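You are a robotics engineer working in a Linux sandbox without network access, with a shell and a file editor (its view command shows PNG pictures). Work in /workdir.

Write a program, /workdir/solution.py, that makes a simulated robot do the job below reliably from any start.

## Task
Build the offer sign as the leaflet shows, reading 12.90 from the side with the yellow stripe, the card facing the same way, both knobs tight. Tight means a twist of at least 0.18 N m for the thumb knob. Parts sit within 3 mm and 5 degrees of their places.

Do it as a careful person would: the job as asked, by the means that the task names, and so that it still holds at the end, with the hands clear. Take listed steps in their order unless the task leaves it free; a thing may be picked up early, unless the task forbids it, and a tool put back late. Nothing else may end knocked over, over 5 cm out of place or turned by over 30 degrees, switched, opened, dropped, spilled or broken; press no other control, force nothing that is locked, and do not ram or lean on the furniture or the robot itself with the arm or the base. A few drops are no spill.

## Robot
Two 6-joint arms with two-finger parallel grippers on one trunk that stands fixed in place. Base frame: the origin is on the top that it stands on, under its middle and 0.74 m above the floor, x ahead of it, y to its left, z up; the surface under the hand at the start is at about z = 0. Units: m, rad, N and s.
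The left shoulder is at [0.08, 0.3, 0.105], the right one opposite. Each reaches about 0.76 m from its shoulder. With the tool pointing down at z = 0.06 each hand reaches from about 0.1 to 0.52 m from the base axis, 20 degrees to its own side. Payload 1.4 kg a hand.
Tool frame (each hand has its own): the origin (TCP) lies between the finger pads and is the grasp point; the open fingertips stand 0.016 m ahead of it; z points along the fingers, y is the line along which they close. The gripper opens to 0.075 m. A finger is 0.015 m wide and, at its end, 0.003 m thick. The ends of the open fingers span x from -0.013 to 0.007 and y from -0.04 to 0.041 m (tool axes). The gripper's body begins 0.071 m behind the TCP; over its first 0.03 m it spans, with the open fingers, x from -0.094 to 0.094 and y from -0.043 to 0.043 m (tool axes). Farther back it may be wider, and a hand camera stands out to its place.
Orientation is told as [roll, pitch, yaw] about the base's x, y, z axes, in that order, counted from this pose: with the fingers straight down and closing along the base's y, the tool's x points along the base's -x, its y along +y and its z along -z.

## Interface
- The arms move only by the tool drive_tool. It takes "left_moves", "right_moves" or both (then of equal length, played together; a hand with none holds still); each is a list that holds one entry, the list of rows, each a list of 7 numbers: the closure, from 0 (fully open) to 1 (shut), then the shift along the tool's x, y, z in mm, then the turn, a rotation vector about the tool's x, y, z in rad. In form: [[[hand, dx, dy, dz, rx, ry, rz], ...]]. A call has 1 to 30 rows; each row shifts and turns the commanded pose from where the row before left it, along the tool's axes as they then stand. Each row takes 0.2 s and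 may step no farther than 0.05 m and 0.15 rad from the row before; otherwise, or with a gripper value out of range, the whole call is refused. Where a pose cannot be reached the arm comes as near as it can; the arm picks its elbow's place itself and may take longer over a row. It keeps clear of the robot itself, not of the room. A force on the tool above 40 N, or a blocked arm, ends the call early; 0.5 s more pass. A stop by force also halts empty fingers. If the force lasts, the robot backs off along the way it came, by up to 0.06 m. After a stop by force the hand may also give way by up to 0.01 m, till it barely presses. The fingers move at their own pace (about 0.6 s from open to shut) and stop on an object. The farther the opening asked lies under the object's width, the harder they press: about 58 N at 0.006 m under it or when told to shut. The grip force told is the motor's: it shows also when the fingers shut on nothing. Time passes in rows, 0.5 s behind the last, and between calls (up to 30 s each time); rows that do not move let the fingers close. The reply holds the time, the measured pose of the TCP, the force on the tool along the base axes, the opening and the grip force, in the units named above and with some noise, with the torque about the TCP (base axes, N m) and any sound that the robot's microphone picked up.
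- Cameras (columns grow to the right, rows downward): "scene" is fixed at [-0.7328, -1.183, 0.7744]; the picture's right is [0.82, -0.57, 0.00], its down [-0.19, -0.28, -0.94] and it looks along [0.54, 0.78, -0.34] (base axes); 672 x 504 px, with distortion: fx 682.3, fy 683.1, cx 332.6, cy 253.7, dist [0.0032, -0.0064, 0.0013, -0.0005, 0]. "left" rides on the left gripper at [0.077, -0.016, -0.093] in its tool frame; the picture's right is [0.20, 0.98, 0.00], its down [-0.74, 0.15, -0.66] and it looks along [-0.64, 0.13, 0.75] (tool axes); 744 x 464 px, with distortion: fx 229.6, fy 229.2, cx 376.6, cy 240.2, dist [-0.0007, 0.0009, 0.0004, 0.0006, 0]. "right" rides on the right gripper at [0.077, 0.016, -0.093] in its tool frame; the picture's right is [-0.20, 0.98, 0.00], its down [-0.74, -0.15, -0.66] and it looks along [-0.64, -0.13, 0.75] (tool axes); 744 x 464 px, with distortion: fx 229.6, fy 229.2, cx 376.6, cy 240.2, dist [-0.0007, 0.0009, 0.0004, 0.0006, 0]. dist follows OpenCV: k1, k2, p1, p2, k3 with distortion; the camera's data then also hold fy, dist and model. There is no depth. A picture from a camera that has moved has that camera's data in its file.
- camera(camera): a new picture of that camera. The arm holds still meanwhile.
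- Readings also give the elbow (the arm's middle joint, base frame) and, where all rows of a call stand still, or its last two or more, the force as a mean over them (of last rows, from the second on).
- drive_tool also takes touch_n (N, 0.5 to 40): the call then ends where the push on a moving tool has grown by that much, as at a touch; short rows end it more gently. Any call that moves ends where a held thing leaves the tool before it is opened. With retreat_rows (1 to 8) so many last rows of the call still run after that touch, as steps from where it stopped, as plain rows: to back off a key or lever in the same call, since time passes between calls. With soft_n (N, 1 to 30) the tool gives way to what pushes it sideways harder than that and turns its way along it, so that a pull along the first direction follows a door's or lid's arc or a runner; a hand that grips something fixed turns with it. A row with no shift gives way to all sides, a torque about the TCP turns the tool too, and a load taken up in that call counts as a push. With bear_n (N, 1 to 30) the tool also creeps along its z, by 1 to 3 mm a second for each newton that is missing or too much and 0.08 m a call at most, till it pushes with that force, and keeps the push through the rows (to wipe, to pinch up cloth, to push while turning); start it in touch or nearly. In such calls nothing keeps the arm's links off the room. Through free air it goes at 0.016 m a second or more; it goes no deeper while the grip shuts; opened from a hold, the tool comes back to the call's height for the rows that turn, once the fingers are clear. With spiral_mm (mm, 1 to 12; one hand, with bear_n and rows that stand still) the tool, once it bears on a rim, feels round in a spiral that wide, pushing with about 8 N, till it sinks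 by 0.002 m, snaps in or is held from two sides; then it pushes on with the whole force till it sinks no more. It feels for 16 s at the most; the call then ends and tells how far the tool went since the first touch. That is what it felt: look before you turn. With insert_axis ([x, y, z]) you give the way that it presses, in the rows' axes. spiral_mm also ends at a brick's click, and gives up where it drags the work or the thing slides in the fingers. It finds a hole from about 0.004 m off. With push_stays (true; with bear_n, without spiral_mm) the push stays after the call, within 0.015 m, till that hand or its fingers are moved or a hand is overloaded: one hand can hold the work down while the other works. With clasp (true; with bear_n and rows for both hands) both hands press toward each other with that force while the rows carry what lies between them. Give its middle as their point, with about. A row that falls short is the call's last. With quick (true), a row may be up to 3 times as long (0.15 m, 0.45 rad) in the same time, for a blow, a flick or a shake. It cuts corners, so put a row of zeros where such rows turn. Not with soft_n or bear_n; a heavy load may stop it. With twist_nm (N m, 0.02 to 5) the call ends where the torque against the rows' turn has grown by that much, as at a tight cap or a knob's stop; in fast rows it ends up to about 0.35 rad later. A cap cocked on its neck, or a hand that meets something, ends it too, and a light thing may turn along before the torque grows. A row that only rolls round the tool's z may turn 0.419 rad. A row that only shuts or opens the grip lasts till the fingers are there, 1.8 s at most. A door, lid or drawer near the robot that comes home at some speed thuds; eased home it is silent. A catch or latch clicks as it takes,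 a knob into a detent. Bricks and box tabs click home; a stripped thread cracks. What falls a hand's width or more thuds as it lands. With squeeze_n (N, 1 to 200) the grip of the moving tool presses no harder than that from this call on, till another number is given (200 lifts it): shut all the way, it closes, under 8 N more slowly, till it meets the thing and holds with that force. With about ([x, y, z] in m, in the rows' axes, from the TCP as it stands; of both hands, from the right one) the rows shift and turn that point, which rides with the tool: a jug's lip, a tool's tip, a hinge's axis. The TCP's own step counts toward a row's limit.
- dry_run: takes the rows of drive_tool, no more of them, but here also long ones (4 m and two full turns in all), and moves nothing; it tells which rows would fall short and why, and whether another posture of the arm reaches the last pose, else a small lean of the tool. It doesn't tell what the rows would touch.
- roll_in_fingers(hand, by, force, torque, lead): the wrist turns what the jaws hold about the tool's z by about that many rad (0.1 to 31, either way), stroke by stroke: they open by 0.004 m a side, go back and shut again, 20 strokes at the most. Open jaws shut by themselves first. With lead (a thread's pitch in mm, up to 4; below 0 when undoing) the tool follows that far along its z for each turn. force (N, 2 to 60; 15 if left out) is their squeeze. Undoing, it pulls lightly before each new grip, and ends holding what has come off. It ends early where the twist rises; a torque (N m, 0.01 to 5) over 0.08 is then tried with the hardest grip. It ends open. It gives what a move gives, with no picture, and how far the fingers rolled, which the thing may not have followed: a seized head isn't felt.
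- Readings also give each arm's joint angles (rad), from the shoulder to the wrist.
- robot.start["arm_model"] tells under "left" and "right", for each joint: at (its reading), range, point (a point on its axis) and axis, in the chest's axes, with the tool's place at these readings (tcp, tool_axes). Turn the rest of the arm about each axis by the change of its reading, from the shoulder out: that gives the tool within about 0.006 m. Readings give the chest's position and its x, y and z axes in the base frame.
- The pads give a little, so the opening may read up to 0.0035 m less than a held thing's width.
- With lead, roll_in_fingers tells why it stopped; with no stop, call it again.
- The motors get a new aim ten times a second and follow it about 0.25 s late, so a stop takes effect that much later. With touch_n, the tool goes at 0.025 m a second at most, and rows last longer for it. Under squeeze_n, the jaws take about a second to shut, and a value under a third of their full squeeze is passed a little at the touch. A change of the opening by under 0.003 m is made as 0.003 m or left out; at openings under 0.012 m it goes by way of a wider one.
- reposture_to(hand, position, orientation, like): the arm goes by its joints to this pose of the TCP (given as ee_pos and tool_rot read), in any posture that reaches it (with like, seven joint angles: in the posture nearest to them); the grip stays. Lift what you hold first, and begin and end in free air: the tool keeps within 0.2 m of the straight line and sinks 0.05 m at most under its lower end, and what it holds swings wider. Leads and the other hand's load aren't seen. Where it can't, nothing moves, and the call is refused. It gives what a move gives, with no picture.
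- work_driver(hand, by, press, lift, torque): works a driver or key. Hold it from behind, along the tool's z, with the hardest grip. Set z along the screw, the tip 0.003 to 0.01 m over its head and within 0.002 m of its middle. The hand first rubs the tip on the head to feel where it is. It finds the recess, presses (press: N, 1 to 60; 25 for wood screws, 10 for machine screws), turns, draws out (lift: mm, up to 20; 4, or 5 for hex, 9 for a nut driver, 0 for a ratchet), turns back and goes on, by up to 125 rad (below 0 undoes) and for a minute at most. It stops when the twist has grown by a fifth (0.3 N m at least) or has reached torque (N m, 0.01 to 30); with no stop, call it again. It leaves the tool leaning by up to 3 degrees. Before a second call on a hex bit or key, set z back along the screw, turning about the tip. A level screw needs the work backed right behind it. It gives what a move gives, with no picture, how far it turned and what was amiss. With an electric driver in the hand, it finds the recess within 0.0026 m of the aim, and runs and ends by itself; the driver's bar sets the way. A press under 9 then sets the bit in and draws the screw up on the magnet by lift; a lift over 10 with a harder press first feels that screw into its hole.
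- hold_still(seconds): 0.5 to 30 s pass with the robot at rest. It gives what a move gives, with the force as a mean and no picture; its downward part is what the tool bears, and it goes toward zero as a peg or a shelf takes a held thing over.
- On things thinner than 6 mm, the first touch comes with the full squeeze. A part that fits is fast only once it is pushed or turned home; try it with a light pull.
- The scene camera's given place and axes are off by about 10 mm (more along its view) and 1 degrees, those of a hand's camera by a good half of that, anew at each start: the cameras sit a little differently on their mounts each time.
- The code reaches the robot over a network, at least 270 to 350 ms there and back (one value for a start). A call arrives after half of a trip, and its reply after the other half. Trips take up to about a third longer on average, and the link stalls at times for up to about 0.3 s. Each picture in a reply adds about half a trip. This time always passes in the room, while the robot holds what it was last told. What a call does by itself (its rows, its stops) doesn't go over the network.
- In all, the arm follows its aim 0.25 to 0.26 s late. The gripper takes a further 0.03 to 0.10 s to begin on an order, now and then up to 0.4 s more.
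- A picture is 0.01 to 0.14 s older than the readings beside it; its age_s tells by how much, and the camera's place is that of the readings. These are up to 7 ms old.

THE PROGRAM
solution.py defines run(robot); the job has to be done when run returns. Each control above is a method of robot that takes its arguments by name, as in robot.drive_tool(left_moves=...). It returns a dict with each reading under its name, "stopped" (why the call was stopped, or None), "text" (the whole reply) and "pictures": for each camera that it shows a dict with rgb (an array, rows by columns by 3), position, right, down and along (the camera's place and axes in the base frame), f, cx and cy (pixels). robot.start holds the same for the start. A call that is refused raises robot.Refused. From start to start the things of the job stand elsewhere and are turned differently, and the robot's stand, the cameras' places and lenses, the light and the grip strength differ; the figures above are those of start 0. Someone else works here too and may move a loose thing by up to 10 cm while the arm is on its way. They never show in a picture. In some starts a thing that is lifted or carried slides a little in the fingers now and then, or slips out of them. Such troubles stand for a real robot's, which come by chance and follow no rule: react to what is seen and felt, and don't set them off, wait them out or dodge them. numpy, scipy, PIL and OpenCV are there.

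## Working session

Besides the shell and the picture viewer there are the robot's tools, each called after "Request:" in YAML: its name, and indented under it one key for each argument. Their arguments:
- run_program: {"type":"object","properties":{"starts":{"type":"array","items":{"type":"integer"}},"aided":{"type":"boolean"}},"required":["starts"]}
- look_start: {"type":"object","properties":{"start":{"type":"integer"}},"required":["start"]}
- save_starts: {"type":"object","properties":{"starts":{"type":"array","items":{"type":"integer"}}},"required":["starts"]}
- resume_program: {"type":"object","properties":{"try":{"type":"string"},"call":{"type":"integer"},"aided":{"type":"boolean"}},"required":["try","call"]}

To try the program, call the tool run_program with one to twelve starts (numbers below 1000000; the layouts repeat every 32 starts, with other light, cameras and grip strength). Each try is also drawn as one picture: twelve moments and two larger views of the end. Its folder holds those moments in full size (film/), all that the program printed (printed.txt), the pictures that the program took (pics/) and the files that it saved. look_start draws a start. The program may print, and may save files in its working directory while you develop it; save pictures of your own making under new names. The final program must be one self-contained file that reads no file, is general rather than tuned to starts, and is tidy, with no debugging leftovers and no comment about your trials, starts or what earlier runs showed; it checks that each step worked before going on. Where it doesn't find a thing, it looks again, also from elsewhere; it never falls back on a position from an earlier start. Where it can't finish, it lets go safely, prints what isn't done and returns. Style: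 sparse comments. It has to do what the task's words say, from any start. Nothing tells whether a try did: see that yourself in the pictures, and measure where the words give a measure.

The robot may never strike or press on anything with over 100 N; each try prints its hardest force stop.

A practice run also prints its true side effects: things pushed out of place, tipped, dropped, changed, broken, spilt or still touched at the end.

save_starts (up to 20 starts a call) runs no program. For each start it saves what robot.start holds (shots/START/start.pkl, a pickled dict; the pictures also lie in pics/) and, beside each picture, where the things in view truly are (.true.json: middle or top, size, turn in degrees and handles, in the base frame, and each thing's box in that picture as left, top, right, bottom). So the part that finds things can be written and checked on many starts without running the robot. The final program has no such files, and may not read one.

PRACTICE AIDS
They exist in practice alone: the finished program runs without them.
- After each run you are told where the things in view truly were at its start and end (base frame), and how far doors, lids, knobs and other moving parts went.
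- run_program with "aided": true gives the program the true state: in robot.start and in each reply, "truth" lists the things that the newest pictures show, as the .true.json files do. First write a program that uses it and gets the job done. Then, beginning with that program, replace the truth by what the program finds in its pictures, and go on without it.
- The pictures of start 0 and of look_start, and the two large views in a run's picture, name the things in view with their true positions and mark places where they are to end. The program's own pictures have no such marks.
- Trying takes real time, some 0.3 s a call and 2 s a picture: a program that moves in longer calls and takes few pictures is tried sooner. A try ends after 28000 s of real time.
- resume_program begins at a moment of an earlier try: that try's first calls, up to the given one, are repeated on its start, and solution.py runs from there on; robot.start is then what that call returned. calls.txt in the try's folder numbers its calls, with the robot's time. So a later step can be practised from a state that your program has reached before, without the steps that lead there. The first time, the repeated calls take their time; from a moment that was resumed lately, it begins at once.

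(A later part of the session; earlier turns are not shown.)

```bash
cd /workdir; cat > src/h_drive.py <<'E'
# ---------------------------------------------------------------- driving

class Driver:
    """Sends joint paths as rows, leading each joint by the lag that its friction causes."""

    def __init__(self, robot, arms):
        self.robot, self.arms = robot, arms
        self.take(robot.start)

    def take(self, reply):
        for arm in self.arms:
            arm.read(reply)
        return reply

    def anchor(self, arm, q):
        """Rows only add to the commanded pose; this sets it outright."""
        T = shifted(chain(q)[2], arm.home)
        like = np.insert(q * [-arm.side, 1, 1, 1, arm.side, arm.side] + [0, 0, 0, 0, np.pi / 2, 0], 2, 0)
        angles = Rotation.from_matrix(axes(T) @ DOWN).as_euler("xyz")
        try:
            self.take(self.robot.reposture_to(hand=arm.name, position=pos(T).tolist(),
                                              orientation=angles.tolist(), like=like.tolist()))
        except self.robot.Refused:
            q = arm.q
        arm.aim, arm.goal, arm.lean = q.copy(), arm.q.copy(), np.sign(q - arm.q)

    def send(self, arm, aims, **options):
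        rows = []
        for aim in np.clip(aims, LOW + 0.004, HIGH - 0.004):
            for count in itertools.count(1):
                poses = chain(np.linspace(arm.aim, aim, count + 1))[2]
                steps = inv(poses[:-1]) @ poses[1:]
                turns = log_rot(axes(steps))
                if norm(pos(steps)).max() < 0.049 and norm(turns).max() < 0.148:
                    break
            rows += np.c_[np.full(count, arm.closure), pos(steps) / MM, turns].tolist()
            arm.aim = aim
        for first in range(0, len(rows), 30):
            moves = {arm.name + "_moves": [rows[first:first + 30]]}
            reply = self.take(self.robot.drive_tool(**moves, **options))
            if reply["stopped"]:
                self.anchor(arm, arm.q)
                raise Trouble(f"the {arm.name} arm stopped: {reply['stopped']}")

    def follow(self, arm, goals, lead=0.0, learn=True):
        """Take the joints through goals; lead is added to their aims, as for a push."""
        aims = []
        for goal in goals:
            step = goal - arm.goal
            arm.lean = np.where(abs(step) > 2e-4, np.sign(step), arm.lean)
            arm.way = np.clip(arm.way + step / 0.002, -1, 1)
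            aims.append(goal + np.where(arm.lean > 0, arm.lag[1], arm.lag[-1]))
            arm.goal = goal
        self.send(arm, np.array(aims) + lead)
        if learn:
            for lean in (1, -1):
                lag = np.clip(arm.aim - arm.q, lean * FRICTION_LAG - 0.015, lean * FRICTION_LAG + 0.015)
                arm.lag[lean] = np.where(arm.lean == lean, lag, arm.lag[lean])

    def travel(self, arm, corners):
        goals, last = [], arm.goal
        for corner in corners:
            poses = chain(np.linspace(last, corner, 9))[2]
            steps = between(poses[:-1], poses[1:])
            count = 8 * max(norm(steps[:, :3]).max() / 0.04, norm(steps[:, 3:]).max() / 0.13,
                            abs(corner - last).max() / 1.2)
            goals += list(np.linspace(last, corner, int(count) + 2)[1:])
            last = corner
        if len(goals) > 1:
            goals.insert(-1, 0.25 * goals[-2] + 0.75 * last)
        self.follow(arm, goals)

    def rise(self, arm):
        """Straight up from wherever the hand is, pitching it only as far as the wrist needs."""
        T = chain(arm.q)[2]
        pitches = exp_rot(np.arange(0, 1.2, 0.03)[:, None] * -chain(arm.q)[1][1])
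        goals = []
        for lift in np.arange(0.02, max(0.245 - T[2, 3], 0.03), 0.02):
            q = joint_angles(frame(pos(T) + lift * EZ, pitches @ axes(T)))
            goals += list(q[within_limits(q)][:1])
        self.anchor(arm, goals[0] if goals else arm.q)
        if goals:
            self.follow(arm, goals)

    def picture(self, arm):
        return Picture(arm, self.robot.camera(camera=arm.name)["pictures"][arm.name])
E
sed -i 's/        self.way = np.zeros(6)/        self.way, self.lean = np.zeros((2, 6))/' src/b_arm.py
mkdir -p dev; cat > dev/rec.py <<'E'
import pickle, time
class Rec:
    """records every call and reply"""
    def __init__(self, robot):
        self._r=robot; self.start=robot.start; self.Refused=robot.Refused; self.log=[('start',{},robot.start)]; self.truth={}
        self._t(robot.start)
    def _t(self,r):
        if r.get('truth') is not None: self.last_truth=r['truth']
    def __getattr__(self,n):
        f=getattr(self._r,n)
        def g(**kw):
            try: r=f(**kw)
            except self.Refused as e:
                self.log.append((n,kw,e.args));print('REFUSED',n,e);raise
            self.log.append((n,kw,r));self._t(r)
            if r.get('stopped'): print('STOP',len(self.log)-1,r['stopped'])
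            odd=[l for l in r.get('text','').split('\n') if any(w in l for w in('reach','sound','hear','short','clear of'))]
            if odd: print('ODD',len(self.log)-1,odd)
            return r
        return g
    def save(self,name='log.pkl'):
        pickle.dump(self.log,open(name,'wb'))
E
cat > dev/survey.py <<'E'
SURVEY = np.array([[1.47, 0.42, 0.85, 1.4, -0.94, 1.85], [1.32, -0.47, 1.63, 1.3, -0.59, 1.58],
                   [0.56, 0.18, 1.07, 1.4, -0.64, 1.84], [0.13, -0.15, 1.41, 1.43, -0.72, 1.57],
                   [-0.14, -0.18, 1.24, 1.3, -0.1, 1.82], [-0.58, -0.19, 1.19, 1.44, -0.12, 1.57],
                   [-0.3, -0.25, 1.3, 1.42, 0, 0], [0.03, -0.31, 1.57, 1.41, 0.66, -1.88],
                   [0.31, -0.37, 1.4, 1.43, 0.15, -1.8], [1.2, -0.21, 1.3, 1.34, 0.16, -1.52]])
PARK=np.array([1.0,-0.45,1.4,1.3,0,0])
def run(robot):
    robot=Rec(robot);arms=[Arm('left',0),Arm('right',48)];d=Driver(robot,arms);pics=[]
    for a in arms:
        d.rise(a);d.travel(a,[PARK*[a.side,1,1,1,a.side,a.side]])
    for a in arms:
        m=np.array([a.side,1,1,1,a.side,a.side])
        for q in SURVEY:
            d.travel(a,[q*m]);e=(a.q-a.goal)*1000
            r=robot.camera(camera=a.name);pics.append((a.name,a.q.copy(),a.way.copy(),a.gap,r['pictures'][a.name],r.get('truth'),a.aim.copy(),a.lean.copy()))
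        d.travel(a,[PARK*m])
    pickle.dump(pics,open('survey.pkl','wb'))
E
python tools/build.py dev/rec.py dev/survey.py; cat > /tmp/t.py <<'E'
import sys;sys.path.insert(0,'/workdir/tools')
import build;build.load(['/workdir/dev/rec.py','/workdir/dev/survey.py'])
from sol import *
a=Arm('left',0)
P=np.vstack([PARK,SURVEY,PARK])
for q0,q1 in zip(P,P[1:]):
    C,r=a.balls(np.linspace(q0,q1,20),.075);print((C[:,:-13,2]-r[:-13]).min().round(3),(norm(C[...,:2])-r).min().round(3),(C[...,1]-r).min().round(3),(C[...,0]+r).max().round(3),(C[...,1]+r).max().round(3))
print(a.tool(PARK))
E
python /tmp/t.py
```

```text
0.308 0.172 0.172 0.308 0.774
0.307 0.159 0.156 0.28 0.774
0.307 0.159 0.156 0.49 0.569
0.31 0.252 0.169 0.49 0.536
0.309 0.252 0.112 0.419 0.38
0.327 0.169 0.033 0.419 0.364
0.297 0.165 0.033 0.341 0.364
0.273 0.25 0.162 0.36 0.469
0.304 0.229 0.229 0.346 0.512
0.311 0.215 0.214 0.327 0.648
0.307 0.172 0.172 0.235 0.648
[[-0.3446 -0.8415  0.4161  0.1833]
 [-0.5367  0.5403  0.6481  0.4921]
 [-0.7702 -0.     -0.6378  0.3455]
 [ 0.      0.      0.      1.    ]]
```

Request:
run_program:
  starts: [0,6,30]
  aided: true

```text
start 0: the program ran to its end; ended at 95 s after 48 calls; force stops 0; side effects: none; picture: runs/007_start0/film.png
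truly, at the start (base frame, m): tile rail middle [0.095, 0.544, 0.007], turned 16.0 degrees; card rail middle [0.18, 0.656, 0.01], turned -18.0 degrees; top rail middle [0.5, 0.671, 0.006], turned 72.0 degrees; sign post middle [0.352, 0.439, 0.091], turned -97.0 degrees; sign post middle [0.345, 0.38, 0.091], turned -97.0 degrees; offer card middle [0.392, 0.404, 0.043], turned -97.0 degrees; figure one tile middle [0.356, 0.094, 0.025], turned -168.0 degrees; figure two tile middle [0.43, -0.028, 0.025], turned 53.0 degrees; decimal point tile middle [0.352, 0.26, 0.025], turned 64.0 degrees; figure nine tile middle [0.163, 0.193, 0.025], turned 140.0 degrees; figure zero tile middle [0.3, 0.112, 0.025], turned -31.0 degrees; thumb knob middle [0.46, 0.388, 0.01], turned 172.0 degrees; violet price fence middle [0.38, -0.315, 0.026], turned -90.0 degrees; aloe price fence middle [0.42, -0.315, 0.026], turned -90.0 degrees; peach price fence middle [0.46, -0.315, 0.026], turned -90.0 degrees; slotted plate holder middle [0.42, -0.36, 0.008], turned -90.0 degrees
truly, at the end (base frame, m): tile rail middle [0.095, 0.544, 0.007], turned 16.0 degrees; card rail middle [0.18, 0.656, 0.01], turned -18.0 degrees; top rail middle [0.5, 0.671, 0.006], turned 72.0 degrees; sign post middle [0.352, 0.439, 0.091], turned -97.0 degrees; sign post middle [0.345, 0.38, 0.091], turned -97.0 degrees; offer card middle [0.392, 0.404, 0.043], turned -97.0 degrees; figure two tile middle [0.43, -0.028, 0.025], turned 53.0 degrees; decimal point tile middle [0.352, 0.26, 0.025], turned 64.0 degrees; figure nine tile middle [0.163, 0.193, 0.025], turned 140.0 degrees; figure zero tile middle [0.3, 0.112, 0.025], turned -31.0 degrees; thumb knob middle [0.46, 0.388, 0.01], turned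 172.0 degrees; thumb knob middle [0.136, 0.438, 0.01], turned 76.0 degrees; lane divider middle [0.27, -0.393, 0.026], turned -91.0 degrees; back stop middle [0.38, -0.425, 0.048], turned -90.0 degrees; lane divider middle [0.27, -0.346, 0.026], turned -89.0 degrees; sign base middle [0.25, 0.35, 0.018], turned -90.0 degrees

start 6: the program crashed; ended at 56 s after 29 calls; force stops 1, the hardest at 58 N; side effects: none; picture: runs/007_start6/film.png
truly, at the start (base frame, m): tile rail middle [0.445, 0.396, 0.007], turned 115.0 degrees; card rail middle [0.579, 0.257, 0.01], turned -135.0 degrees; top rail middle [0.647, 0.254, 0.006], turned -135.0 degrees; sign post middle [0.463, 0.066, 0.091], turned -156.0 degrees; sign post middle [0.408, 0.042, 0.091], turned -156.0 degrees; offer card middle [0.453, 0.013, 0.043], turned -156.0 degrees; figure one tile middle [0.327, -0.047, 0.025], turned -168.0 degrees; figure two tile middle [0.147, -0.151, 0.025], turned 74.0 degrees; decimal point tile middle [0.223, -0.065, 0.025], turned 7.0 degrees; figure nine tile middle [0.282, -0.203, 0.025], turned -162.0 degrees; figure zero tile middle [0.045, 0.079, 0.025], turned 19.0 degrees; thumb knob middle [0.677, -0.011, 0.01], turned 120.0 degrees; thumb knob middle [0.45, 0.24, 0.01], turned 6.0 degrees; sign base middle [0.283, 0.141, 0.018], turned -135.0 degrees; offer sign leaflet middle [0.392, -0.289, 0.133], turned -135.0 degrees; post holder middle [0.443, 0.035, 0.012], turned -156.0 degrees
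truly, at the end (base frame, m): tile rail middle [0.445, 0.396, 0.007], turned 115.0 degrees; card rail middle [0.579, 0.257, 0.01], turned -135.0 degrees; top rail middle [0.647, 0.254, 0.006], turned -135.0 degrees; sign post middle [0.463, 0.066, 0.091], turned -156.0 degrees; sign post middle [0.408, 0.042, 0.091], turned -156.0 degrees; offer card middle [0.453, 0.013, 0.043], turned -156.0 degrees; figure one tile middle [0.327, -0.047, 0.025], turned -168.0 degrees; figure two tile middle [0.147, -0.151, 0.025], turned 74.0 degrees; decimal point tile middle [0.223, -0.065, 0.025], turned 7.0 degrees; figure nine tile middle [0.282, -0.203, 0.025], turned -162.0 degrees; figure zero tile middle [0.045, 0.079, 0.025], turned 19.0 degrees; thumb knob middle [0.677, -0.011, 0.01], turned 120.0 degrees; thumb knob middle [0.45, 0.24, 0.01], turned 6.0 degrees; offer sign leaflet middle [0.392, -0.289, 0.133], turned -135.0 degrees
STOP 28 stopped in row 16 (right hand): the force on the tool passed its limit at 58 N (the readings are from after the stop); the commanded pose is now the measured one
REFUSED reposture_to it found no way there; nothing moved
Traceback (most recent call last):
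  File "solution.py", line 458, in run
    d.travel(a,[q*m]);e=(a.q-a.goal)*1000
    ~~~~~~~~^^^^^^^^^
  File "solution.py", line 403, in travel
    self.follow(arm, goals)
    ~~~~~~~~~~~^^^^^^^^^^^^
  File "solution.py", line 386, in follow
    self.send(arm, np.array(aims) + lead)
    ~~~~~~~~~^^^^^^^^^^^^^^^^^^^^^^^^^^^^
  File "solution.py", line 375, in send
    raise Trouble(f"the {arm.name} arm stopped: {reply['stopped']}")
<run_path>.Trouble: the right arm stopped: stopped in row 16 (right hand): the force on the tool passed its limit at 58 N (the readings are from after the stop); the commanded pose is now the measured one

start 30: the program crashed; ended at 19 s after 8 calls; force stops 1, the hardest at 58 N; side effects: none; picture: runs/007_start30/film.png
truly, at the start (base frame, m): tile rail middle [0.098, 0.071, 0.007], turned -34.0 degrees; card rail middle [0.242, 0.111, 0.01], turned -60.0 degrees; top rail middle [0.287, 0.223, 0.006], turned 139.0 degrees; sign post middle [0.404, -0.053, 0.091], turned -46.0 degrees; sign post middle [0.446, -0.096, 0.091], turned -46.0 degrees; offer card middle [0.456, -0.044, 0.043], turned -46.0 degrees; figure one tile middle [0.35, -0.351, 0.025], turned 175.0 degrees; figure two tile middle [0.494, -0.003, 0.025], turned 99.0 degrees; decimal point tile middle [0.611, -0.266, 0.025], turned -125.0 degrees; figure nine tile middle [0.71, -0.404, 0.025], turned -63.0 degrees; figure zero tile middle [0.529, -0.23, 0.025], turned -13.0 degrees; thumb knob middle [0.243, -0.01, 0.01], turned 125.0 degrees; thumb knob middle [0.083, -0.149, 0.01], turned -48.0 degrees; sign base middle [0.354, -0.212, 0.018], turned -45.0 degrees; figure six tile middle [0.541, -0.421, 0.025], turned -47.0 degrees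; post holder middle [0.439, -0.061, 0.012], turned -46.0 degrees
truly, at the end (base frame, m): tile rail middle [0.098, 0.071, 0.007], turned -34.0 degrees; card rail middle [0.242, 0.111, 0.01], turned -60.0 degrees; top rail middle [0.287, 0.223, 0.006], turned 139.0 degrees; sign post middle [0.404, -0.053, 0.091], turned -46.0 degrees; sign post middle [0.446, -0.096, 0.091], turned -46.0 degrees; offer card middle [0.456, -0.044, 0.043], turned -46.0 degrees; figure one tile middle [0.35, -0.351, 0.025], turned 175.0 degrees; figure two tile middle [0.494, -0.003, 0.025], turned 99.0 degrees; decimal point tile middle [0.611, -0.266, 0.025], turned -125.0 degrees; figure nine tile middle [0.71, -0.404, 0.025], turned -63.0 degrees; figure zero tile middle [0.529, -0.23, 0.025], turned -13.0 degrees; thumb knob middle [0.243, -0.01, 0.01], turned 125.0 degrees; thumb knob middle [0.083, -0.149, 0.01], turned -48.0 degrees
STOP 7 stopped in row 16 (left hand): the force on the tool passed its limit at 58 N (the readings are from after the stop); the commanded pose is now the measured one
REFUSED reposture_to it found no way there; nothing moved
Traceback (most recent call last):
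  File "solution.py", line 458, in run
    d.travel(a,[q*m]);e=(a.q-a.goal)*1000
    ~~~~~~~~^^^^^^^^^
  File "solution.py", line 403, in travel
    self.follow(arm, goals)
    ~~~~~~~~~~~^^^^^^^^^^^^
  File "solution.py", line 386, in follow
    self.send(arm, np.array(aims) + lead)
    ~~~~~~~~~^^^^^^^^^^^^^^^^^^^^^^^^^^^^
  File "solution.py", line 375, in send
    raise Trouble(f"the {arm.name} arm stopped: {reply['stopped']}")
<run_path>.Trouble: the left arm stopped: stopped in row 16 (left hand): the force on the tool passed its limit at 58 N (the readings are from after the stop); the commanded pose is now the measured one
```

View /workdir/runs/007_start30/film.png

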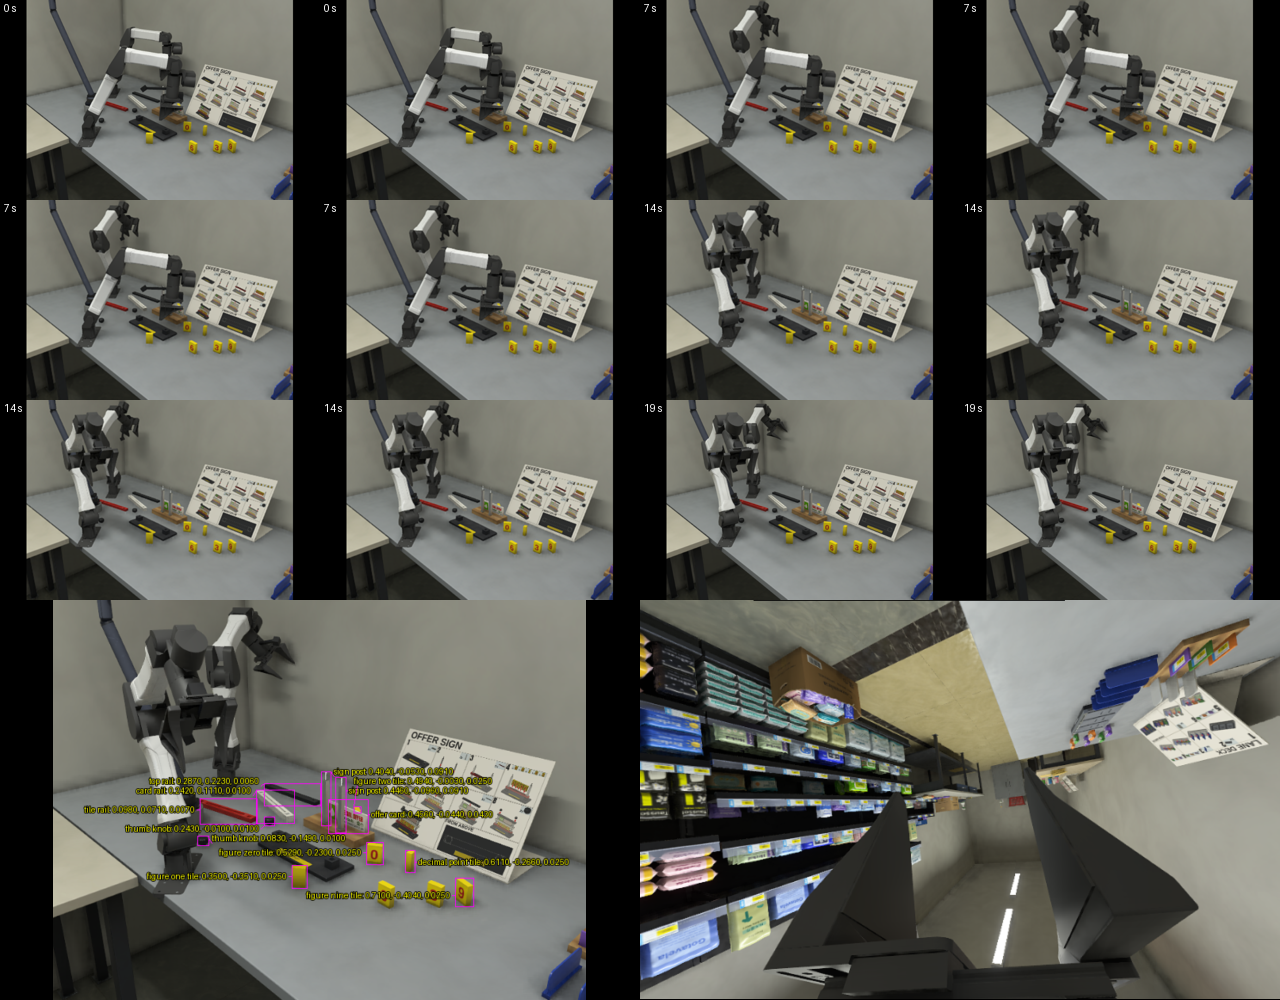

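```bash
cd /workdir; cat runs/007_start30/calls.txt | cut -c1-400; tail -5 runs/007_start6/calls.txt | cut -c1-400; ls runs/007_start30 runs/007_start30/film
```

```text
1 1.0 s reposture_to
2 4.1 s drive_tool
3 7.3 s drive_tool
4 8.4 s reposture_to
5 11.4 s drive_tool
6 14.2 s drive_tool
7 18.1 s drive_tool
24 43.7 s camera
25 47.0 s drive_tool
26 47.3 s camera
27 51.1 s drive_tool
28 55.1 s drive_tool
runs/007_start30:
calls.txt
film
film.png
pics
printed.txt
solution.py

runs/007_start30/film:
00_0s.png
01_0s.png
02_7s.png
03_7s.png
04_7s.png
05_7s.png
06_14s.png
07_14s.png
08_14s.png
09_14s.png
10_19s.png
11_19s.png
```

```bash
cd /workdir; python - <<'E'
s=open('dev/survey.py').read()
s=s.replace("        for q in SURVEY:\n","""        for q in SURVEY:
            if wall is not None:
                C,r=a.balls(q*m,.075)
                if (apply(inv(wall),C)[:,1]+r).max()>0.42: continue
""").replace("    for a in arms:\n        d.rise","""    wall=None
    for t in robot.start['truth']:
        if t['name']=='sign base': wall=frame(t['centre'],rot(2,np.radians(t['yaw'])))
    for a in arms:
        d.rise""").replace("    pickle.dump(pics","    d.anchor(a,a.q);print((a.aim-a.q)*1000)\n    pickle.dump(pics")
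open('dev/survey.py','w').write(s)
E
python tools/build.py dev/rec.py dev/survey.py
```

```text
(no output)
```

Request:
run_program:
  starts: [6,30,1,2,3,4,5,7,8,9]
  aided: true

```text
start 6: the program ran to its end; ended at 66 s after 35 calls; force stops 0; side effects: none; picture: runs/008_start6/film.png
truly, at the start (base frame, m): tile rail middle [0.445, 0.396, 0.007], turned 115.0 degrees; card rail middle [0.579, 0.257, 0.01], turned -135.0 degrees; top rail middle [0.647, 0.254, 0.006], turned -135.0 degrees; sign post middle [0.463, 0.066, 0.091], turned -156.0 degrees; sign post middle [0.408, 0.042, 0.091], turned -156.0 degrees; offer card middle [0.453, 0.013, 0.043], turned -156.0 degrees; figure one tile middle [0.327, -0.047, 0.025], turned -168.0 degrees; figure two tile middle [0.147, -0.151, 0.025], turned 74.0 degrees; decimal point tile middle [0.223, -0.065, 0.025], turned 7.0 degrees; figure nine tile middle [0.282, -0.203, 0.025], turned -162.0 degrees; figure zero tile middle [0.045, 0.079, 0.025], turned 19.0 degrees; thumb knob middle [0.677, -0.011, 0.01], turned 120.0 degrees; thumb knob middle [0.45, 0.24, 0.01], turned 6.0 degrees; sign base middle [0.283, 0.141, 0.018], turned -135.0 degrees; offer sign leaflet middle [0.392, -0.289, 0.133], turned -135.0 degrees; post holder middle [0.443, 0.035, 0.012], turned -156.0 degrees
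truly, at the end (base frame, m): tile rail middle [0.445, 0.396, 0.007], turned 115.0 degrees; card rail middle [0.579, 0.257, 0.01], turned -135.0 degrees; top rail middle [0.647, 0.254, 0.006], turned -135.0 degrees; sign post middle [0.463, 0.066, 0.091], turned -156.0 degrees; sign post middle [0.408, 0.042, 0.091], turned -156.0 degrees; offer card middle [0.453, 0.013, 0.043], turned -156.0 degrees; figure one tile middle [0.327, -0.047, 0.025], turned -168.0 degrees; figure two tile middle [0.147, -0.151, 0.025], turned 74.0 degrees; decimal point tile middle [0.223, -0.065, 0.025], turned 7.0 degrees; figure nine tile middle [0.282, -0.203, 0.025], turned -162.0 degrees; figure zero tile middle [0.045, 0.079, 0.025], turned 19.0 degrees; thumb knob middle [0.677, -0.011, 0.01], turned 120.0 degrees; thumb knob middle [0.45, 0.24, 0.01], turned 6.0 degrees; offer sign leaflet middle [0.392, -0.289, 0.133], turned -135.0 degrees; peach price fence middle [-0.039, -0.477, 0.026], turned -135.0 degrees; aloe price fence middle [-0.067, -0.449, 0.026], turned -135.0 degrees
[-2.  0.  0. -2. -2. -2.]

start 30: the program ran to its end; ended at 67 s after 35 calls; force stops 0; side effects: none; picture: runs/008_start30/film.png
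truly, at the start (base frame, m): tile rail middle [0.098, 0.071, 0.007], turned -34.0 degrees; card rail middle [0.242, 0.111, 0.01], turned -60.0 degrees; top rail middle [0.287, 0.223, 0.006], turned 139.0 degrees; sign post middle [0.404, -0.053, 0.091], turned -46.0 degrees; sign post middle [0.446, -0.096, 0.091], turned -46.0 degrees; offer card middle [0.456, -0.044, 0.043], turned -46.0 degrees; figure one tile middle [0.35, -0.351, 0.025], turned 175.0 degrees; figure two tile middle [0.494, -0.003, 0.025], turned 99.0 degrees; decimal point tile middle [0.611, -0.266, 0.025], turned -125.0 degrees; figure nine tile middle [0.71, -0.404, 0.025], turned -63.0 degrees; figure zero tile middle [0.529, -0.23, 0.025], turned -13.0 degrees; thumb knob middle [0.243, -0.01, 0.01], turned 125.0 degrees; thumb knob middle [0.083, -0.149, 0.01], turned -48.0 degrees; sign base middle [0.354, -0.212, 0.018], turned -45.0 degrees; figure six tile middle [0.541, -0.421, 0.025], turned -47.0 degrees; post holder middle [0.439, -0.061, 0.012], turned -46.0 degrees
truly, at the end (base frame, m): tile rail middle [0.098, 0.071, 0.007], turned -34.0 degrees; card rail middle [0.242, 0.111, 0.01], turned -60.0 degrees; top rail middle [0.287, 0.223, 0.006], turned 139.0 degrees; sign post middle [0.404, -0.053, 0.091], turned -46.0 degrees; sign post middle [0.446, -0.096, 0.091], turned -46.0 degrees; offer card middle [0.456, -0.044, 0.043], turned -46.0 degrees; figure one tile middle [0.35, -0.351, 0.025], turned 175.0 degrees; figure two tile middle [0.494, -0.003, 0.025], turned 99.0 degrees; decimal point tile middle [0.611, -0.266, 0.025], turned -125.0 degrees; figure nine tile middle [0.71, -0.404, 0.025], turned -63.0 degrees; figure zero tile middle [0.529, -0.23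, 0.025], turned -13.0 degrees; thumb knob middle [0.243, -0.01, 0.01], turned 125.0 degrees; thumb knob middle [0.083, -0.149, 0.01], turned -48.0 degrees
[2. 0. 0. 0. 0. 9.]

start 1: the program ran to its end; ended at 94 s after 49 calls; force stops 0; side effects: none; picture: runs/008_start1/film.png
truly, at the start (base frame, m): tile rail middle [0.493, 0.174, 0.007], turned 86.0 degrees; card rail middle [0.317, 0.245, 0.01], turned -54.0 degrees; top rail middle [0.435, 0.208, 0.006], turned -86.0 degrees; sign post middle [0.425, -0.038, 0.091], turned -87.0 degrees; sign post middle [0.429, -0.098, 0.091], turned -87.0 degrees; offer card middle [0.471, -0.066, 0.043], turned -87.0 degrees; figure one tile middle [0.267, -0.393, 0.025], turned -148.0 degrees; figure two tile middle [0.353, -0.216, 0.025], turned -6.0 degrees; decimal point tile middle [0.239, -0.23, 0.025], turned -120.0 degrees; figure nine tile middle [0.425, -0.326, 0.025], turned -134.0 degrees; figure zero tile middle [0.395, -0.381, 0.025], turned 13.0 degrees; thumb knob middle [0.154, 0.312, 0.01], turned -22.0 degrees; thumb knob middle [0.083, 0.077, 0.01], turned 121.0 degrees; figure three tile middle [0.315, -0.4, 0.025], turned -86.0 degrees; figure six tile middle [0.235, -0.33, 0.025], turned -92.0 degrees; offer sign leaflet middle [0.618, -0.289, 0.133], turned -88.0 degrees
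truly, at the end (base frame, m): tile rail middle [0.493, 0.174, 0.007], turned 86.0 degrees; card rail middle [0.317, 0.245, 0.01], turned -54.0 degrees; top rail middle [0.435, 0.208, 0.006], turned -86.0 degrees; sign post middle [0.425, -0.038, 0.091], turned -87.0 degrees; offer card middle [0.471, -0.066, 0.043], turned -87.0 degrees; figure one tile middle [0.267, -0.393, 0.025], turned -148.0 degrees; figure two tile middle [0.353, -0.216, 0.025], turned -6.0 degrees; decimal point tile middle [0.239, -0.23, 0.025], turned -120.0 degrees; figure nine tile middle [0.425, -0.326, 0.025], turned -134.0 degrees; figure zero tile middle [0.395, -0.381, 0.025], turned 13.0 degrees; thumb knob middle [0.154, 0.312, 0.01], turned -22.0 degrees; thumb knob middle [0.083, 0.077, 0.01], turned 121.0 degrees; figure three tile middle [0.315, -0.4, 0.025], turned -86.0 degrees; figure six tile middle [0.235, -0.33, 0.025], turned -92.0 degrees; lane divider middle [0.27, -0.699, 0.026], turned -92.0 degrees; lane divider middle [0.27, -0.746, 0.026], turned -89.0 degrees
[2. 0. 0. 4. 2. 8.]

start 2: the program ran to its end; ended at 92 s after 49 calls; force stops 0; side effects: none; picture: runs/008_start2/film.png
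truly, at the start (base frame, m): tile rail middle [0.295, 0.691, 0.007], turned -102.0 degrees; card rail middle [0.365, 0.658, 0.01], turned -93.0 degrees; top rail middle [0.569, 0.515, 0.006], turned 91.0 degrees; sign post middle [0.373, 0.361, 0.091], turned -79.0 degrees; sign post middle [0.384, 0.302, 0.091], turned -79.0 degrees; offer card middle [0.422, 0.34, 0.043], turned -79.0 degrees; figure one tile middle [0.111, 0.118, 0.025], turned 41.0 degrees; figure two tile middle [0.269, 0.176, 0.025], turned -81.0 degrees; decimal point tile middle [0.336, 0.171, 0.025], turned -129.0 degrees; figure nine tile middle [0.238, 0.12, 0.025], turned 6.0 degrees; figure zero tile middle [0.356, 0.091, 0.025], turned -36.0 degrees; thumb knob middle [0.12, 0.425, 0.01], turned 102.0 degrees; thumb knob middle [0.199, 0.657, 0.01], turned 163.0 degrees; violet price fence middle [0.38, -0.315, 0.026], turned -90.0 degrees; aloe price fence middle [0.42, -0.315, 0.026], turned -90.0 degrees; peach price fence middle [0.46, -0.315, 0.026], turned -90.0 degrees
truly, at the end (base frame, m): tile rail middle [0.295, 0.691, 0.007], turned -102.0 degrees; card rail middle [0.365, 0.658, 0.01], turned -93.0 degrees; top rail middle [0.569, 0.515, 0.006], turned 91.0 degrees; sign post middle [0.373, 0.361, 0.091], turned -79.0 degrees; sign post middle [0.384, 0.302, 0.091], turned -79.0 degrees; offer card middle [0.422, 0.34, 0.043], turned -79.0 degrees; decimal point tile middle [0.336, 0.171, 0.025], turned -129.0 degrees; figure nine tile middle [0.238, 0.12, 0.025], turned 6.0 degrees; figure zero tile middle [0.356, 0.091, 0.025], turned -36.0 degrees; thumb knob middle [0.12, 0.425, 0.01], turned 102.0 degrees; thumb knob middle [0.199, 0.657, 0.01], turned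 163.0 degrees; lane divider middle [0.27, -0.393, 0.026], turned -91.0 degrees; sign base middle [0.25, 0.35, 0.018], turned -90.0 degrees; back stop middle [0.38, -0.425, 0.048], turned -90.0 degrees; lane divider middle [0.27, -0.346, 0.026], turned -89.0 degrees; back stop middle [0.42, -0.425, 0.048], turned -90.0 degrees
[ 0.  0.  0. -2.  1. 10.]

start 3: the program ran to its end; ended at 94 s after 49 calls; force stops 0; side effects: none; picture: runs/008_start3/film.png
truly, at the start (base frame, m): tile rail middle [0.268, 0.278, 0.007], turned -75.0 degrees; card rail middle [0.539, 0.199, 0.01], turned 96.0 degrees; top rail middle [0.447, 0.23, 0.006], turned -89.0 degrees; sign post middle [0.346, -0.096, 0.091], turned -90.0 degrees; offer card middle [0.39, -0.066, 0.043], turned -90.0 degrees; figure one tile middle [0.358, -0.338, 0.025], turned 155.0 degrees; figure two tile middle [0.345, -0.221, 0.025], turned 46.0 degrees; decimal point tile middle [0.248, -0.215, 0.025], turned 107.0 degrees; figure nine tile middle [0.156, -0.058, 0.025], turned -154.0 degrees; figure zero tile middle [0.158, -0.355, 0.025], turned -30.0 degrees; thumb knob middle [0.346, 0.162, 0.01], turned -123.0 degrees; thumb knob middle [0.135, 0.084, 0.01], turned -125.0 degrees; figure three tile middle [0.315, -0.4, 0.025], turned -86.0 degrees; figure six tile middle [0.235, -0.33, 0.025], turned -92.0 degrees; offer sign leaflet middle [0.596, -0.219, 0.133], turned -93.0 degrees; post holder middle [0.366, -0.066, 0.012], turned -90.0 degrees
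truly, at the end (base frame, m): tile rail middle [0.268, 0.278, 0.007], turned -75.0 degrees; card rail middle [0.539, 0.199, 0.01], turned 96.0 degrees; top rail middle [0.447, 0.23, 0.006], turned -89.0 degrees; sign post middle [0.346, -0.036, 0.091], turned -90.0 degrees; sign post middle [0.346, -0.096, 0.091], turned -90.0 degrees; offer card middle [0.39, -0.066, 0.043], turned -90.0 degrees; figure one tile middle [0.358, -0.338, 0.025], turned 155.0 degrees; figure two tile middle [0.345, -0.221, 0.025], turned 46.0 degrees; decimal point tile middle [0.248, -0.215, 0.025], turned 107.0 degrees; figure nine tile middle [0.156, -0.058, 0.025], turned -154.0 degrees; figure zero tile middle [0.158, -0.355, 0.025], turned -30.0 degrees; thumb knob middle [0.135, 0.084, 0.01], turned -125.0 degrees; figure three tile middle [0.315, -0.4, 0.025], turned -86.0 degrees; figure six tile middle [0.235, -0.33, 0.025], turned -92.0 degrees; lane divider middle [0.27, -0.699, 0.026], turned -92.0 degrees; lane divider middle [0.27, -0.746, 0.026], turned -89.0 degrees
[ 2.  0.  2. -1.  0. 11.]

start 4: the program ran to its end; ended at 93 s after 49 calls; force stops 0; side effects: none; picture: runs/008_start4/film.png
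truly, at the start (base frame, m): tile rail middle [0.054, 0.719, 0.007], turned -82.0 degrees; card rail middle [0.325, 0.818, 0.01], turned -107.0 degrees; top rail middle [0.591, 0.759, 0.006], turned -45.0 degrees; sign post middle [0.34, 0.497, 0.091], turned -92.0 degrees; sign post middle [0.338, 0.437, 0.091], turned -92.0 degrees; offer card middle [0.383, 0.466, 0.043], turned -92.0 degrees; figure one tile middle [0.247, 0.094, 0.025], turned -163.0 degrees; figure two tile middle [0.133, 0.345, 0.025], turned 77.0 degrees; figure nine tile middle [0.162, 0.097, 0.025], turned 116.0 degrees; figure zero tile middle [0.405, 0.304, 0.025], turned -135.0 degrees; thumb knob middle [0.114, 0.447, 0.01], turned 158.0 degrees; thumb knob middle [0.343, 0.661, 0.01], turned 90.0 degrees; back stop middle [0.38, -0.325, 0.048], turned -90.0 degrees; back stop middle [0.42, -0.325, 0.048], turned -90.0 degrees; back stop middle [0.46, -0.325, 0.048], turned -90.0 degrees; slotted plate holder middle [0.42, -0.26, 0.008], turned -90.0 degrees
truly, at the end (base frame, m): tile rail middle [0.054, 0.719, 0.007], turned -82.0 degrees; card rail middle [0.325, 0.818, 0.01], turned -107.0 degrees; top rail middle [0.591, 0.759, 0.006], turned -45.0 degrees; sign post middle [0.34, 0.497, 0.091], turned -92.0 degrees; sign post middle [0.338, 0.437, 0.091], turned -92.0 degrees; offer card middle [0.383, 0.466, 0.043], turned -92.0 degrees; figure one tile middle [0.247, 0.094, 0.025], turned -163.0 degrees; figure two tile middle [0.133, 0.345, 0.025], turned 77.0 degrees; figure nine tile middle [0.162, 0.097, 0.025], turned 116.0 degrees; figure zero tile middle [0.405, 0.304, 0.025], turned -135.0 degrees; thumb knob middle [0.114, 0.447, 0.01], turned 158.0 degrees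; thumb knob middle [0.343, 0.661, 0.01], turned 90.0 degrees; sign base middle [0.25, 0.45, 0.018], turned -90.0 degrees; post holder middle [0.359, 0.466, 0.012], turned -92.0 degrees; lane divider middle [0.27, -0.293, 0.026], turned -91.0 degrees; back stop middle [0.38, -0.325, 0.048], turned -90.0 degrees
[0. 0. 0. 0. 1. 7.]

start 5: the program ran to its end; ended at 94 s after 49 calls; force stops 0; side effects: none; picture: runs/008_start5/film.png
truly, at the start (base frame, m): tile rail middle [0.249, 0.413, 0.007], turned -98.0 degrees; card rail middle [0.364, 0.359, 0.01], turned -93.0 degrees; top rail middle [0.539, 0.287, 0.006], turned 92.0 degrees; sign post middle [0.425, 0.181, 0.091], turned -87.0 degrees; sign post middle [0.428, 0.122, 0.091], turned -87.0 degrees; offer card middle [0.47, 0.154, 0.043], turned -87.0 degrees; figure one tile middle [0.417, -0.077, 0.025], turned -86.0 degrees; figure two tile middle [0.346, -0.096, 0.025], turned -159.0 degrees; decimal point tile middle [0.362, -0.189, 0.025], turned 140.0 degrees; figure nine tile middle [0.239, -0.304, 0.025], turned 149.0 degrees; figure zero tile middle [0.259, -0.115, 0.025], turned 91.0 degrees; thumb knob middle [0.475, 0.39, 0.01], turned -116.0 degrees; thumb knob middle [0.425, 0.384, 0.01], turned -93.0 degrees; figure three tile middle [0.315, -0.25, 0.025], turned -86.0 degrees; post holder middle [0.446, 0.153, 0.012], turned -87.0 degrees; figure six tile middle [0.235, -0.18, 0.025], turned -92.0 degrees
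truly, at the end (base frame, m): tile rail middle [0.249, 0.413, 0.007], turned -98.0 degrees; card rail middle [0.364, 0.359, 0.01], turned -93.0 degrees; top rail middle [0.539, 0.287, 0.006], turned 92.0 degrees; sign post middle [0.425, 0.181, 0.091], turned -87.0 degrees; sign post middle [0.428, 0.122, 0.091], turned -87.0 degrees; offer card middle [0.47, 0.154, 0.043], turned -87.0 degrees; figure one tile middle [0.417, -0.077, 0.025], turned -86.0 degrees; figure two tile middle [0.346, -0.096, 0.025], turned -159.0 degrees; decimal point tile middle [0.362, -0.189, 0.025], turned 140.0 degrees; figure nine tile middle [0.239, -0.304, 0.025], turned 149.0 degrees; figure zero tile middle [0.259, -0.115, 0.025], turned 91.0 degrees; thumb knob middle [0.475, 0.39, 0.01], turned -116.0 degrees; thumb knob middle [0.425, 0.384, 0.01], turned -93.0 degrees; lane divider middle [0.27, -0.549, 0.026], turned -92.0 degrees; lane divider middle [0.27, -0.596, 0.026], turned -89.0 degrees; lane divider middle [0.27, -0.643, 0.026], turned -91.0 degrees
[ 1.  2.  0. -2.  2. 11.]

start 7: the program ran to its end; ended at 93 s after 49 calls; force stops 0; side effects: none; picture: runs/008_start7/film.png
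truly, at the start (base frame, m): tile rail middle [0.102, 0.722, 0.007], turned 80.0 degrees; card rail middle [0.283, 0.787, 0.01], turned 52.0 degrees; top rail middle [0.506, 0.64, 0.006], turned 124.0 degrees; sign post middle [0.355, 0.431, 0.091], turned -89.0 degrees; sign post middle [0.356, 0.371, 0.091], turned -89.0 degrees; offer card middle [0.399, 0.402, 0.043], turned -89.0 degrees; figure one tile middle [0.416, 0.129, 0.025], turned 126.0 degrees; figure two tile middle [0.404, 0.227, 0.025], turned 44.0 degrees; decimal point tile middle [0.48, 0.279, 0.025], turned 118.0 degrees; figure nine tile middle [0.321, 0.242, 0.025], turned 45.0 degrees; figure zero tile middle [0.132, 0.491, 0.025], turned 92.0 degrees; thumb knob middle [0.328, 0.654, 0.01], turned 166.0 degrees; thumb knob middle [0.279, 0.646, 0.01], turned -11.0 degrees; back stop middle [0.38, -0.325, 0.048], turned -90.0 degrees; back stop middle [0.42, -0.325, 0.048], turned -90.0 degrees; back stop middle [0.46, -0.325, 0.048], turned -90.0 degrees
truly, at the end (base frame, m): tile rail middle [0.102, 0.722, 0.007], turned 80.0 degrees; card rail middle [0.283, 0.787, 0.01], turned 52.0 degrees; top rail middle [0.506, 0.64, 0.006], turned 124.0 degrees; sign post middle [0.355, 0.431, 0.091], turned -89.0 degrees; sign post middle [0.356, 0.371, 0.091], turned -89.0 degrees; offer card middle [0.399, 0.402, 0.043], turned -89.0 degrees; figure one tile middle [0.416, 0.129, 0.025], turned 126.0 degrees; figure two tile middle [0.404, 0.227, 0.025], turned 44.0 degrees; decimal point tile middle [0.48, 0.279, 0.025], turned 118.0 degrees; figure nine tile middle [0.321, 0.242, 0.025], turned 45.0 degrees; figure zero tile middle [0.132, 0.491, 0.025], turned 92.0 degrees; thumb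 knob middle [0.279, 0.646, 0.01], turned -11.0 degrees; sign base middle [0.25, 0.45, 0.018], turned -90.0 degrees; lane divider middle [0.27, -0.293, 0.026], turned -91.0 degrees; back stop middle [0.38, -0.325, 0.048], turned -90.0 degrees; post holder middle [0.375, 0.402, 0.012], turned -89.0 degrees
[ 3.  0.  1.  0.  0. 12.]

start 8: the program ran to its end; ended at 93 s after 49 calls; force stops 0; side effects: none; picture: runs/008_start8/film.png
truly, at the start (base frame, m): tile rail middle [0.272, 0.263, 0.007], turned -93.0 degrees; card rail middle [0.347, 0.169, 0.01], turned -85.0 degrees; top rail middle [0.438, 0.156, 0.006], turned 107.0 degrees; sign post middle [0.311, -0.062, 0.091], turned -84.0 degrees; sign post middle [0.317, -0.122, 0.091], turned -84.0 degrees; offer card middle [0.358, -0.087, 0.043], turned -84.0 degrees; figure one tile middle [0.268, -0.344, 0.025], turned -1.0 degrees; figure two tile middle [0.169, -0.421, 0.025], turned -117.0 degrees; decimal point tile middle [0.43, -0.155, 0.025], turned -135.0 degrees; figure nine tile middle [0.25, -0.282, 0.025], turned -3.0 degrees; figure zero tile middle [0.376, -0.275, 0.025], turned 56.0 degrees; thumb knob middle [0.126, 0.114, 0.01], turned 169.0 degrees; thumb knob middle [0.207, 0.196, 0.01], turned -17.0 degrees; offer sign leaflet middle [0.578, -0.256, 0.133], turned -90.0 degrees; figure three tile middle [0.265, -0.4, 0.025], turned -86.0 degrees; figure six tile middle [0.185, -0.33, 0.025], turned -92.0 degrees
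truly, at the end (base frame, m): tile rail middle [0.272, 0.263, 0.007], turned -93.0 degrees; card rail middle [0.347, 0.169, 0.01], turned -85.0 degrees; top rail middle [0.438, 0.156, 0.006], turned 107.0 degrees; sign post middle [0.311, -0.062, 0.091], turned -84.0 degrees; sign post middle [0.317, -0.122, 0.091], turned -84.0 degrees; offer card middle [0.358, -0.087, 0.043], turned -84.0 degrees; figure one tile middle [0.268, -0.344, 0.025], turned -1.0 degrees; figure two tile middle [0.169, -0.421, 0.025], turned -117.0 degrees; decimal point tile middle [0.43, -0.155, 0.025], turned -135.0 degrees; figure nine tile middle [0.25, -0.282, 0.025], turned -3.0 degrees; figure zero tile middle [0.376, -0.275, 0.025], turned 56.0 degrees; thumb knob middle [0.126, 0.114, 0.01], turned 169.0 degrees; figure three tile middle [0.265, -0.4, 0.025], turned -86.0 degrees; figure six tile middle [0.185, -0.33, 0.025], turned -92.0 degrees; lane divider middle [0.22, -0.699, 0.026], turned -92.0 degrees; violet price fence middle [0.33, -0.715, 0.026], turned -90.0 degrees
[-2.  0.  0.  2. -1.  9.]

start 9: the program ran to its end; ended at 94 s after 49 calls; force stops 0; side effects: none; picture: runs/008_start9/film.png
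truly, at the start (base frame, m): tile rail middle [0.288, 0.268, 0.007], turned -87.0 degrees; card rail middle [0.373, 0.339, 0.01], turned -89.0 degrees; top rail middle [0.452, 0.249, 0.006], turned -91.0 degrees; sign post middle [0.357, -0.036, 0.091], turned -81.0 degrees; sign post middle [0.367, -0.095, 0.091], turned -81.0 degrees; offer card middle [0.406, -0.059, 0.043], turned -81.0 degrees; figure one tile middle [0.336, -0.279, 0.025], turned -17.0 degrees; figure two tile middle [0.108, 0.053, 0.025], turned 20.0 degrees; decimal point tile middle [0.162, -0.282, 0.025], turned 80.0 degrees; figure zero tile middle [0.483, -0.07, 0.025], turned -12.0 degrees; thumb knob middle [0.63, 0.123, 0.01], turned -60.0 degrees; thumb knob middle [0.577, 0.256, 0.01], turned -55.0 degrees; figure three tile middle [0.315, -0.35, 0.025], turned -86.0 degrees; figure six tile middle [0.235, -0.28, 0.025], turned -92.0 degrees; offer sign leaflet middle [0.624, -0.2, 0.133], turned -90.0 degrees; post holder middle [0.382, -0.063, 0.012], turned -81.0 degrees
truly, at the end (base frame, m): tile rail middle [0.288, 0.268, 0.007], turned -87.0 degrees; card rail middle [0.373, 0.339, 0.01], turned -89.0 degrees; top rail middle [0.452, 0.249, 0.006], turned -91.0 degrees; sign post middle [0.357, -0.036, 0.091], turned -81.0 degrees; sign post middle [0.367, -0.095, 0.091], turned -81.0 degrees; offer card middle [0.406, -0.059, 0.043], turned -81.0 degrees; figure one tile middle [0.336, -0.279, 0.025], turned -17.0 degrees; figure two tile middle [0.108, 0.053, 0.025], turned 20.0 degrees; decimal point tile middle [0.162, -0.282, 0.025], turned 80.0 degrees; figure zero tile middle [0.483, -0.07, 0.025], turned -12.0 degrees; thumb knob middle [0.63, 0.123, 0.01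], turned -60.0 degrees; thumb knob middle [0.577, 0.256, 0.01], turned -55.0 degrees; lane divider middle [0.27, -0.649, 0.026], turned -92.0 degrees; figure three tile middle [0.315, -0.35, 0.025], turned -86.0 degrees; figure six tile middle [0.235, -0.28, 0.025], turned -92.0 degrees; lane divider middle [0.27, -0.696, 0.026], turned -89.0 degrees
[ 0.  0.  0. -2. -3. 10.]
```

```bash
cd /workdir; cp runs/007_start0/survey.pkl /tmp/s0.pkl; mkdir -p data; cp runs/007_start0/survey.pkl data/s0.pkl; for s in 1 2 3 4 5 6 7 8 9 30; do mv runs/008_start$s/survey.pkl data/s$s.pkl; done; df -h . | tail -1; python - <<'E'
import pickle,numpy as np,cv2,sys
sys.path.insert(0,'/workdir/tools')
from mont import mont
for s in (0,1,2,3,4,5,6,7,8,9,30):
    L=pickle.load(open(f'/workdir/data/s{s}.pkl','rb'))
    th={}
    for p in L:
        for t in p[5]: th[(t['name'],tuple(t['centre']))]=t
    b=[t for t in th.values() if t['name']=='sign base'][0];a=np.radians(b['yaw'])
    rel=lambda t:np.round([(t['centre'][0]-b['centre'][0])*np.cos(a)+(t['centre'][1]-b['centre'][1])*np.sin(a),-(t['centre'][0]-b['centre'][0])*np.sin(a)+(t['centre'][1]-b['centre'][1])*np.cos(a),t['yaw']-b['yaw']],3).tolist()
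    print(s,b['centre'][:2],b['yaw'],[(t['name'][:12],rel(t)) for t in th.values() if any(k in t['name'] for k in('leaflet','six','violet'))])
    if s==0: print([(t['name'],rel(t),t['size']) for t in th.values() if rel(t)[0]>0.45])
L=pickle.load(open('/workdir/data/s5.pkl','rb'))
mont([p[4]['rgb'][::-1,::-1,::-1].copy() for p in L[:12]],'/workdir/view/a.png',3,.7)
E
```

```text
/dev/vda        252G  2.1G   80G   3% /
0 [0.25, 0.35] -90.0 [('offer sign l', [0.269, 0.32, -3.0]), ('figure six t', [0.28, -0.015, -2.0]), ('violet price', [0.665, 0.13, 0.0])]
[('lane divider', [0.743, 0.02, -1.0], [0.014, 0.118, 0.052]), ('back stop', [0.775, 0.13, 0.0], [0.046, 0.004, 0.084]), ('lane divider', [0.696, 0.02, 1.0], [0.014, 0.118, 0.052]), ('back stop', [0.775, 0.17, 0.0], [0.046, 0.004, 0.084]), ('back stop', [0.775, 0.21, 0.0], [0.046, 0.004, 0.084]), ('violet price fence', [0.665, 0.13, 0.0], [0.072, 0.004, 0.04]), ('aloe price fence', [0.665, 0.17, 0.0], [0.072, 0.004, 0.04]), ('lane divider', [0.649, 0.02, -2.0], [0.014, 0.118, 0.052])]
1 [0.25, -0.05] -90.0 [('figure six t', [0.28, -0.015, -2.0]), ('violet price', [0.665, 0.13, 0.0]), ('offer sign l', [0.239, 0.368, 2.0])]
2 [0.25, 0.35] -90.0 [('figure six t', [0.28, -0.015, -2.0]), ('violet price', [0.665, 0.13, 0.0])]
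3 [0.25, -0.05] -90.0 [('figure six t', [0.28, -0.015, -2.0]), ('violet price', [0.665, 0.13, 0.0]), ('offer sign l', [0.169, 0.346, -3.0])]
4 [0.25, 0.45] -90.0 [('offer sign l', [0.136, 0.322, -2.0]), ('figure six t', [0.28, -0.015, -2.0]), ('violet price', [0.665, 0.13, 0.0])]
5 [0.25, 0.1] -90.0 [('violet price', [0.665, 0.13, 0.0]), ('figure six t', [0.28, -0.015, -2.0]), ('offer sign l', [0.223, 0.373, 0.0])]
6 [0.283, 0.141] -135.0 [('offer sign l', [0.227, 0.381, 0.0]), ('figure six t', [0.28, -0.016, -2.0])]
7 [0.25, 0.45] -90.0 [('offer sign l', [0.224, 0.379, -1.0]), ('figure six t', [0.28, -0.015, -2.0]), ('violet price', [0.665, 0.13, 0.0])]
8 [0.2, -0.05] -90.0 [('figure six t', [0.28, -0.015, -2.0]), ('violet price', [0.665, 0.13, 0.0]), ('offer sign l', [0.206, 0.378, 0.0])]
9 [0.25, 0.0] -90.0 [('figure six t', [0.28, -0.015, -2.0]), ('offer sign l', [0.2, 0.374, 0.0]), ('violet price', [0.665, 0.13, 0.0])]
30 [0.354, -0.212] -45.0 [('figure six t', [0.28, -0.016, -2.0])]
```

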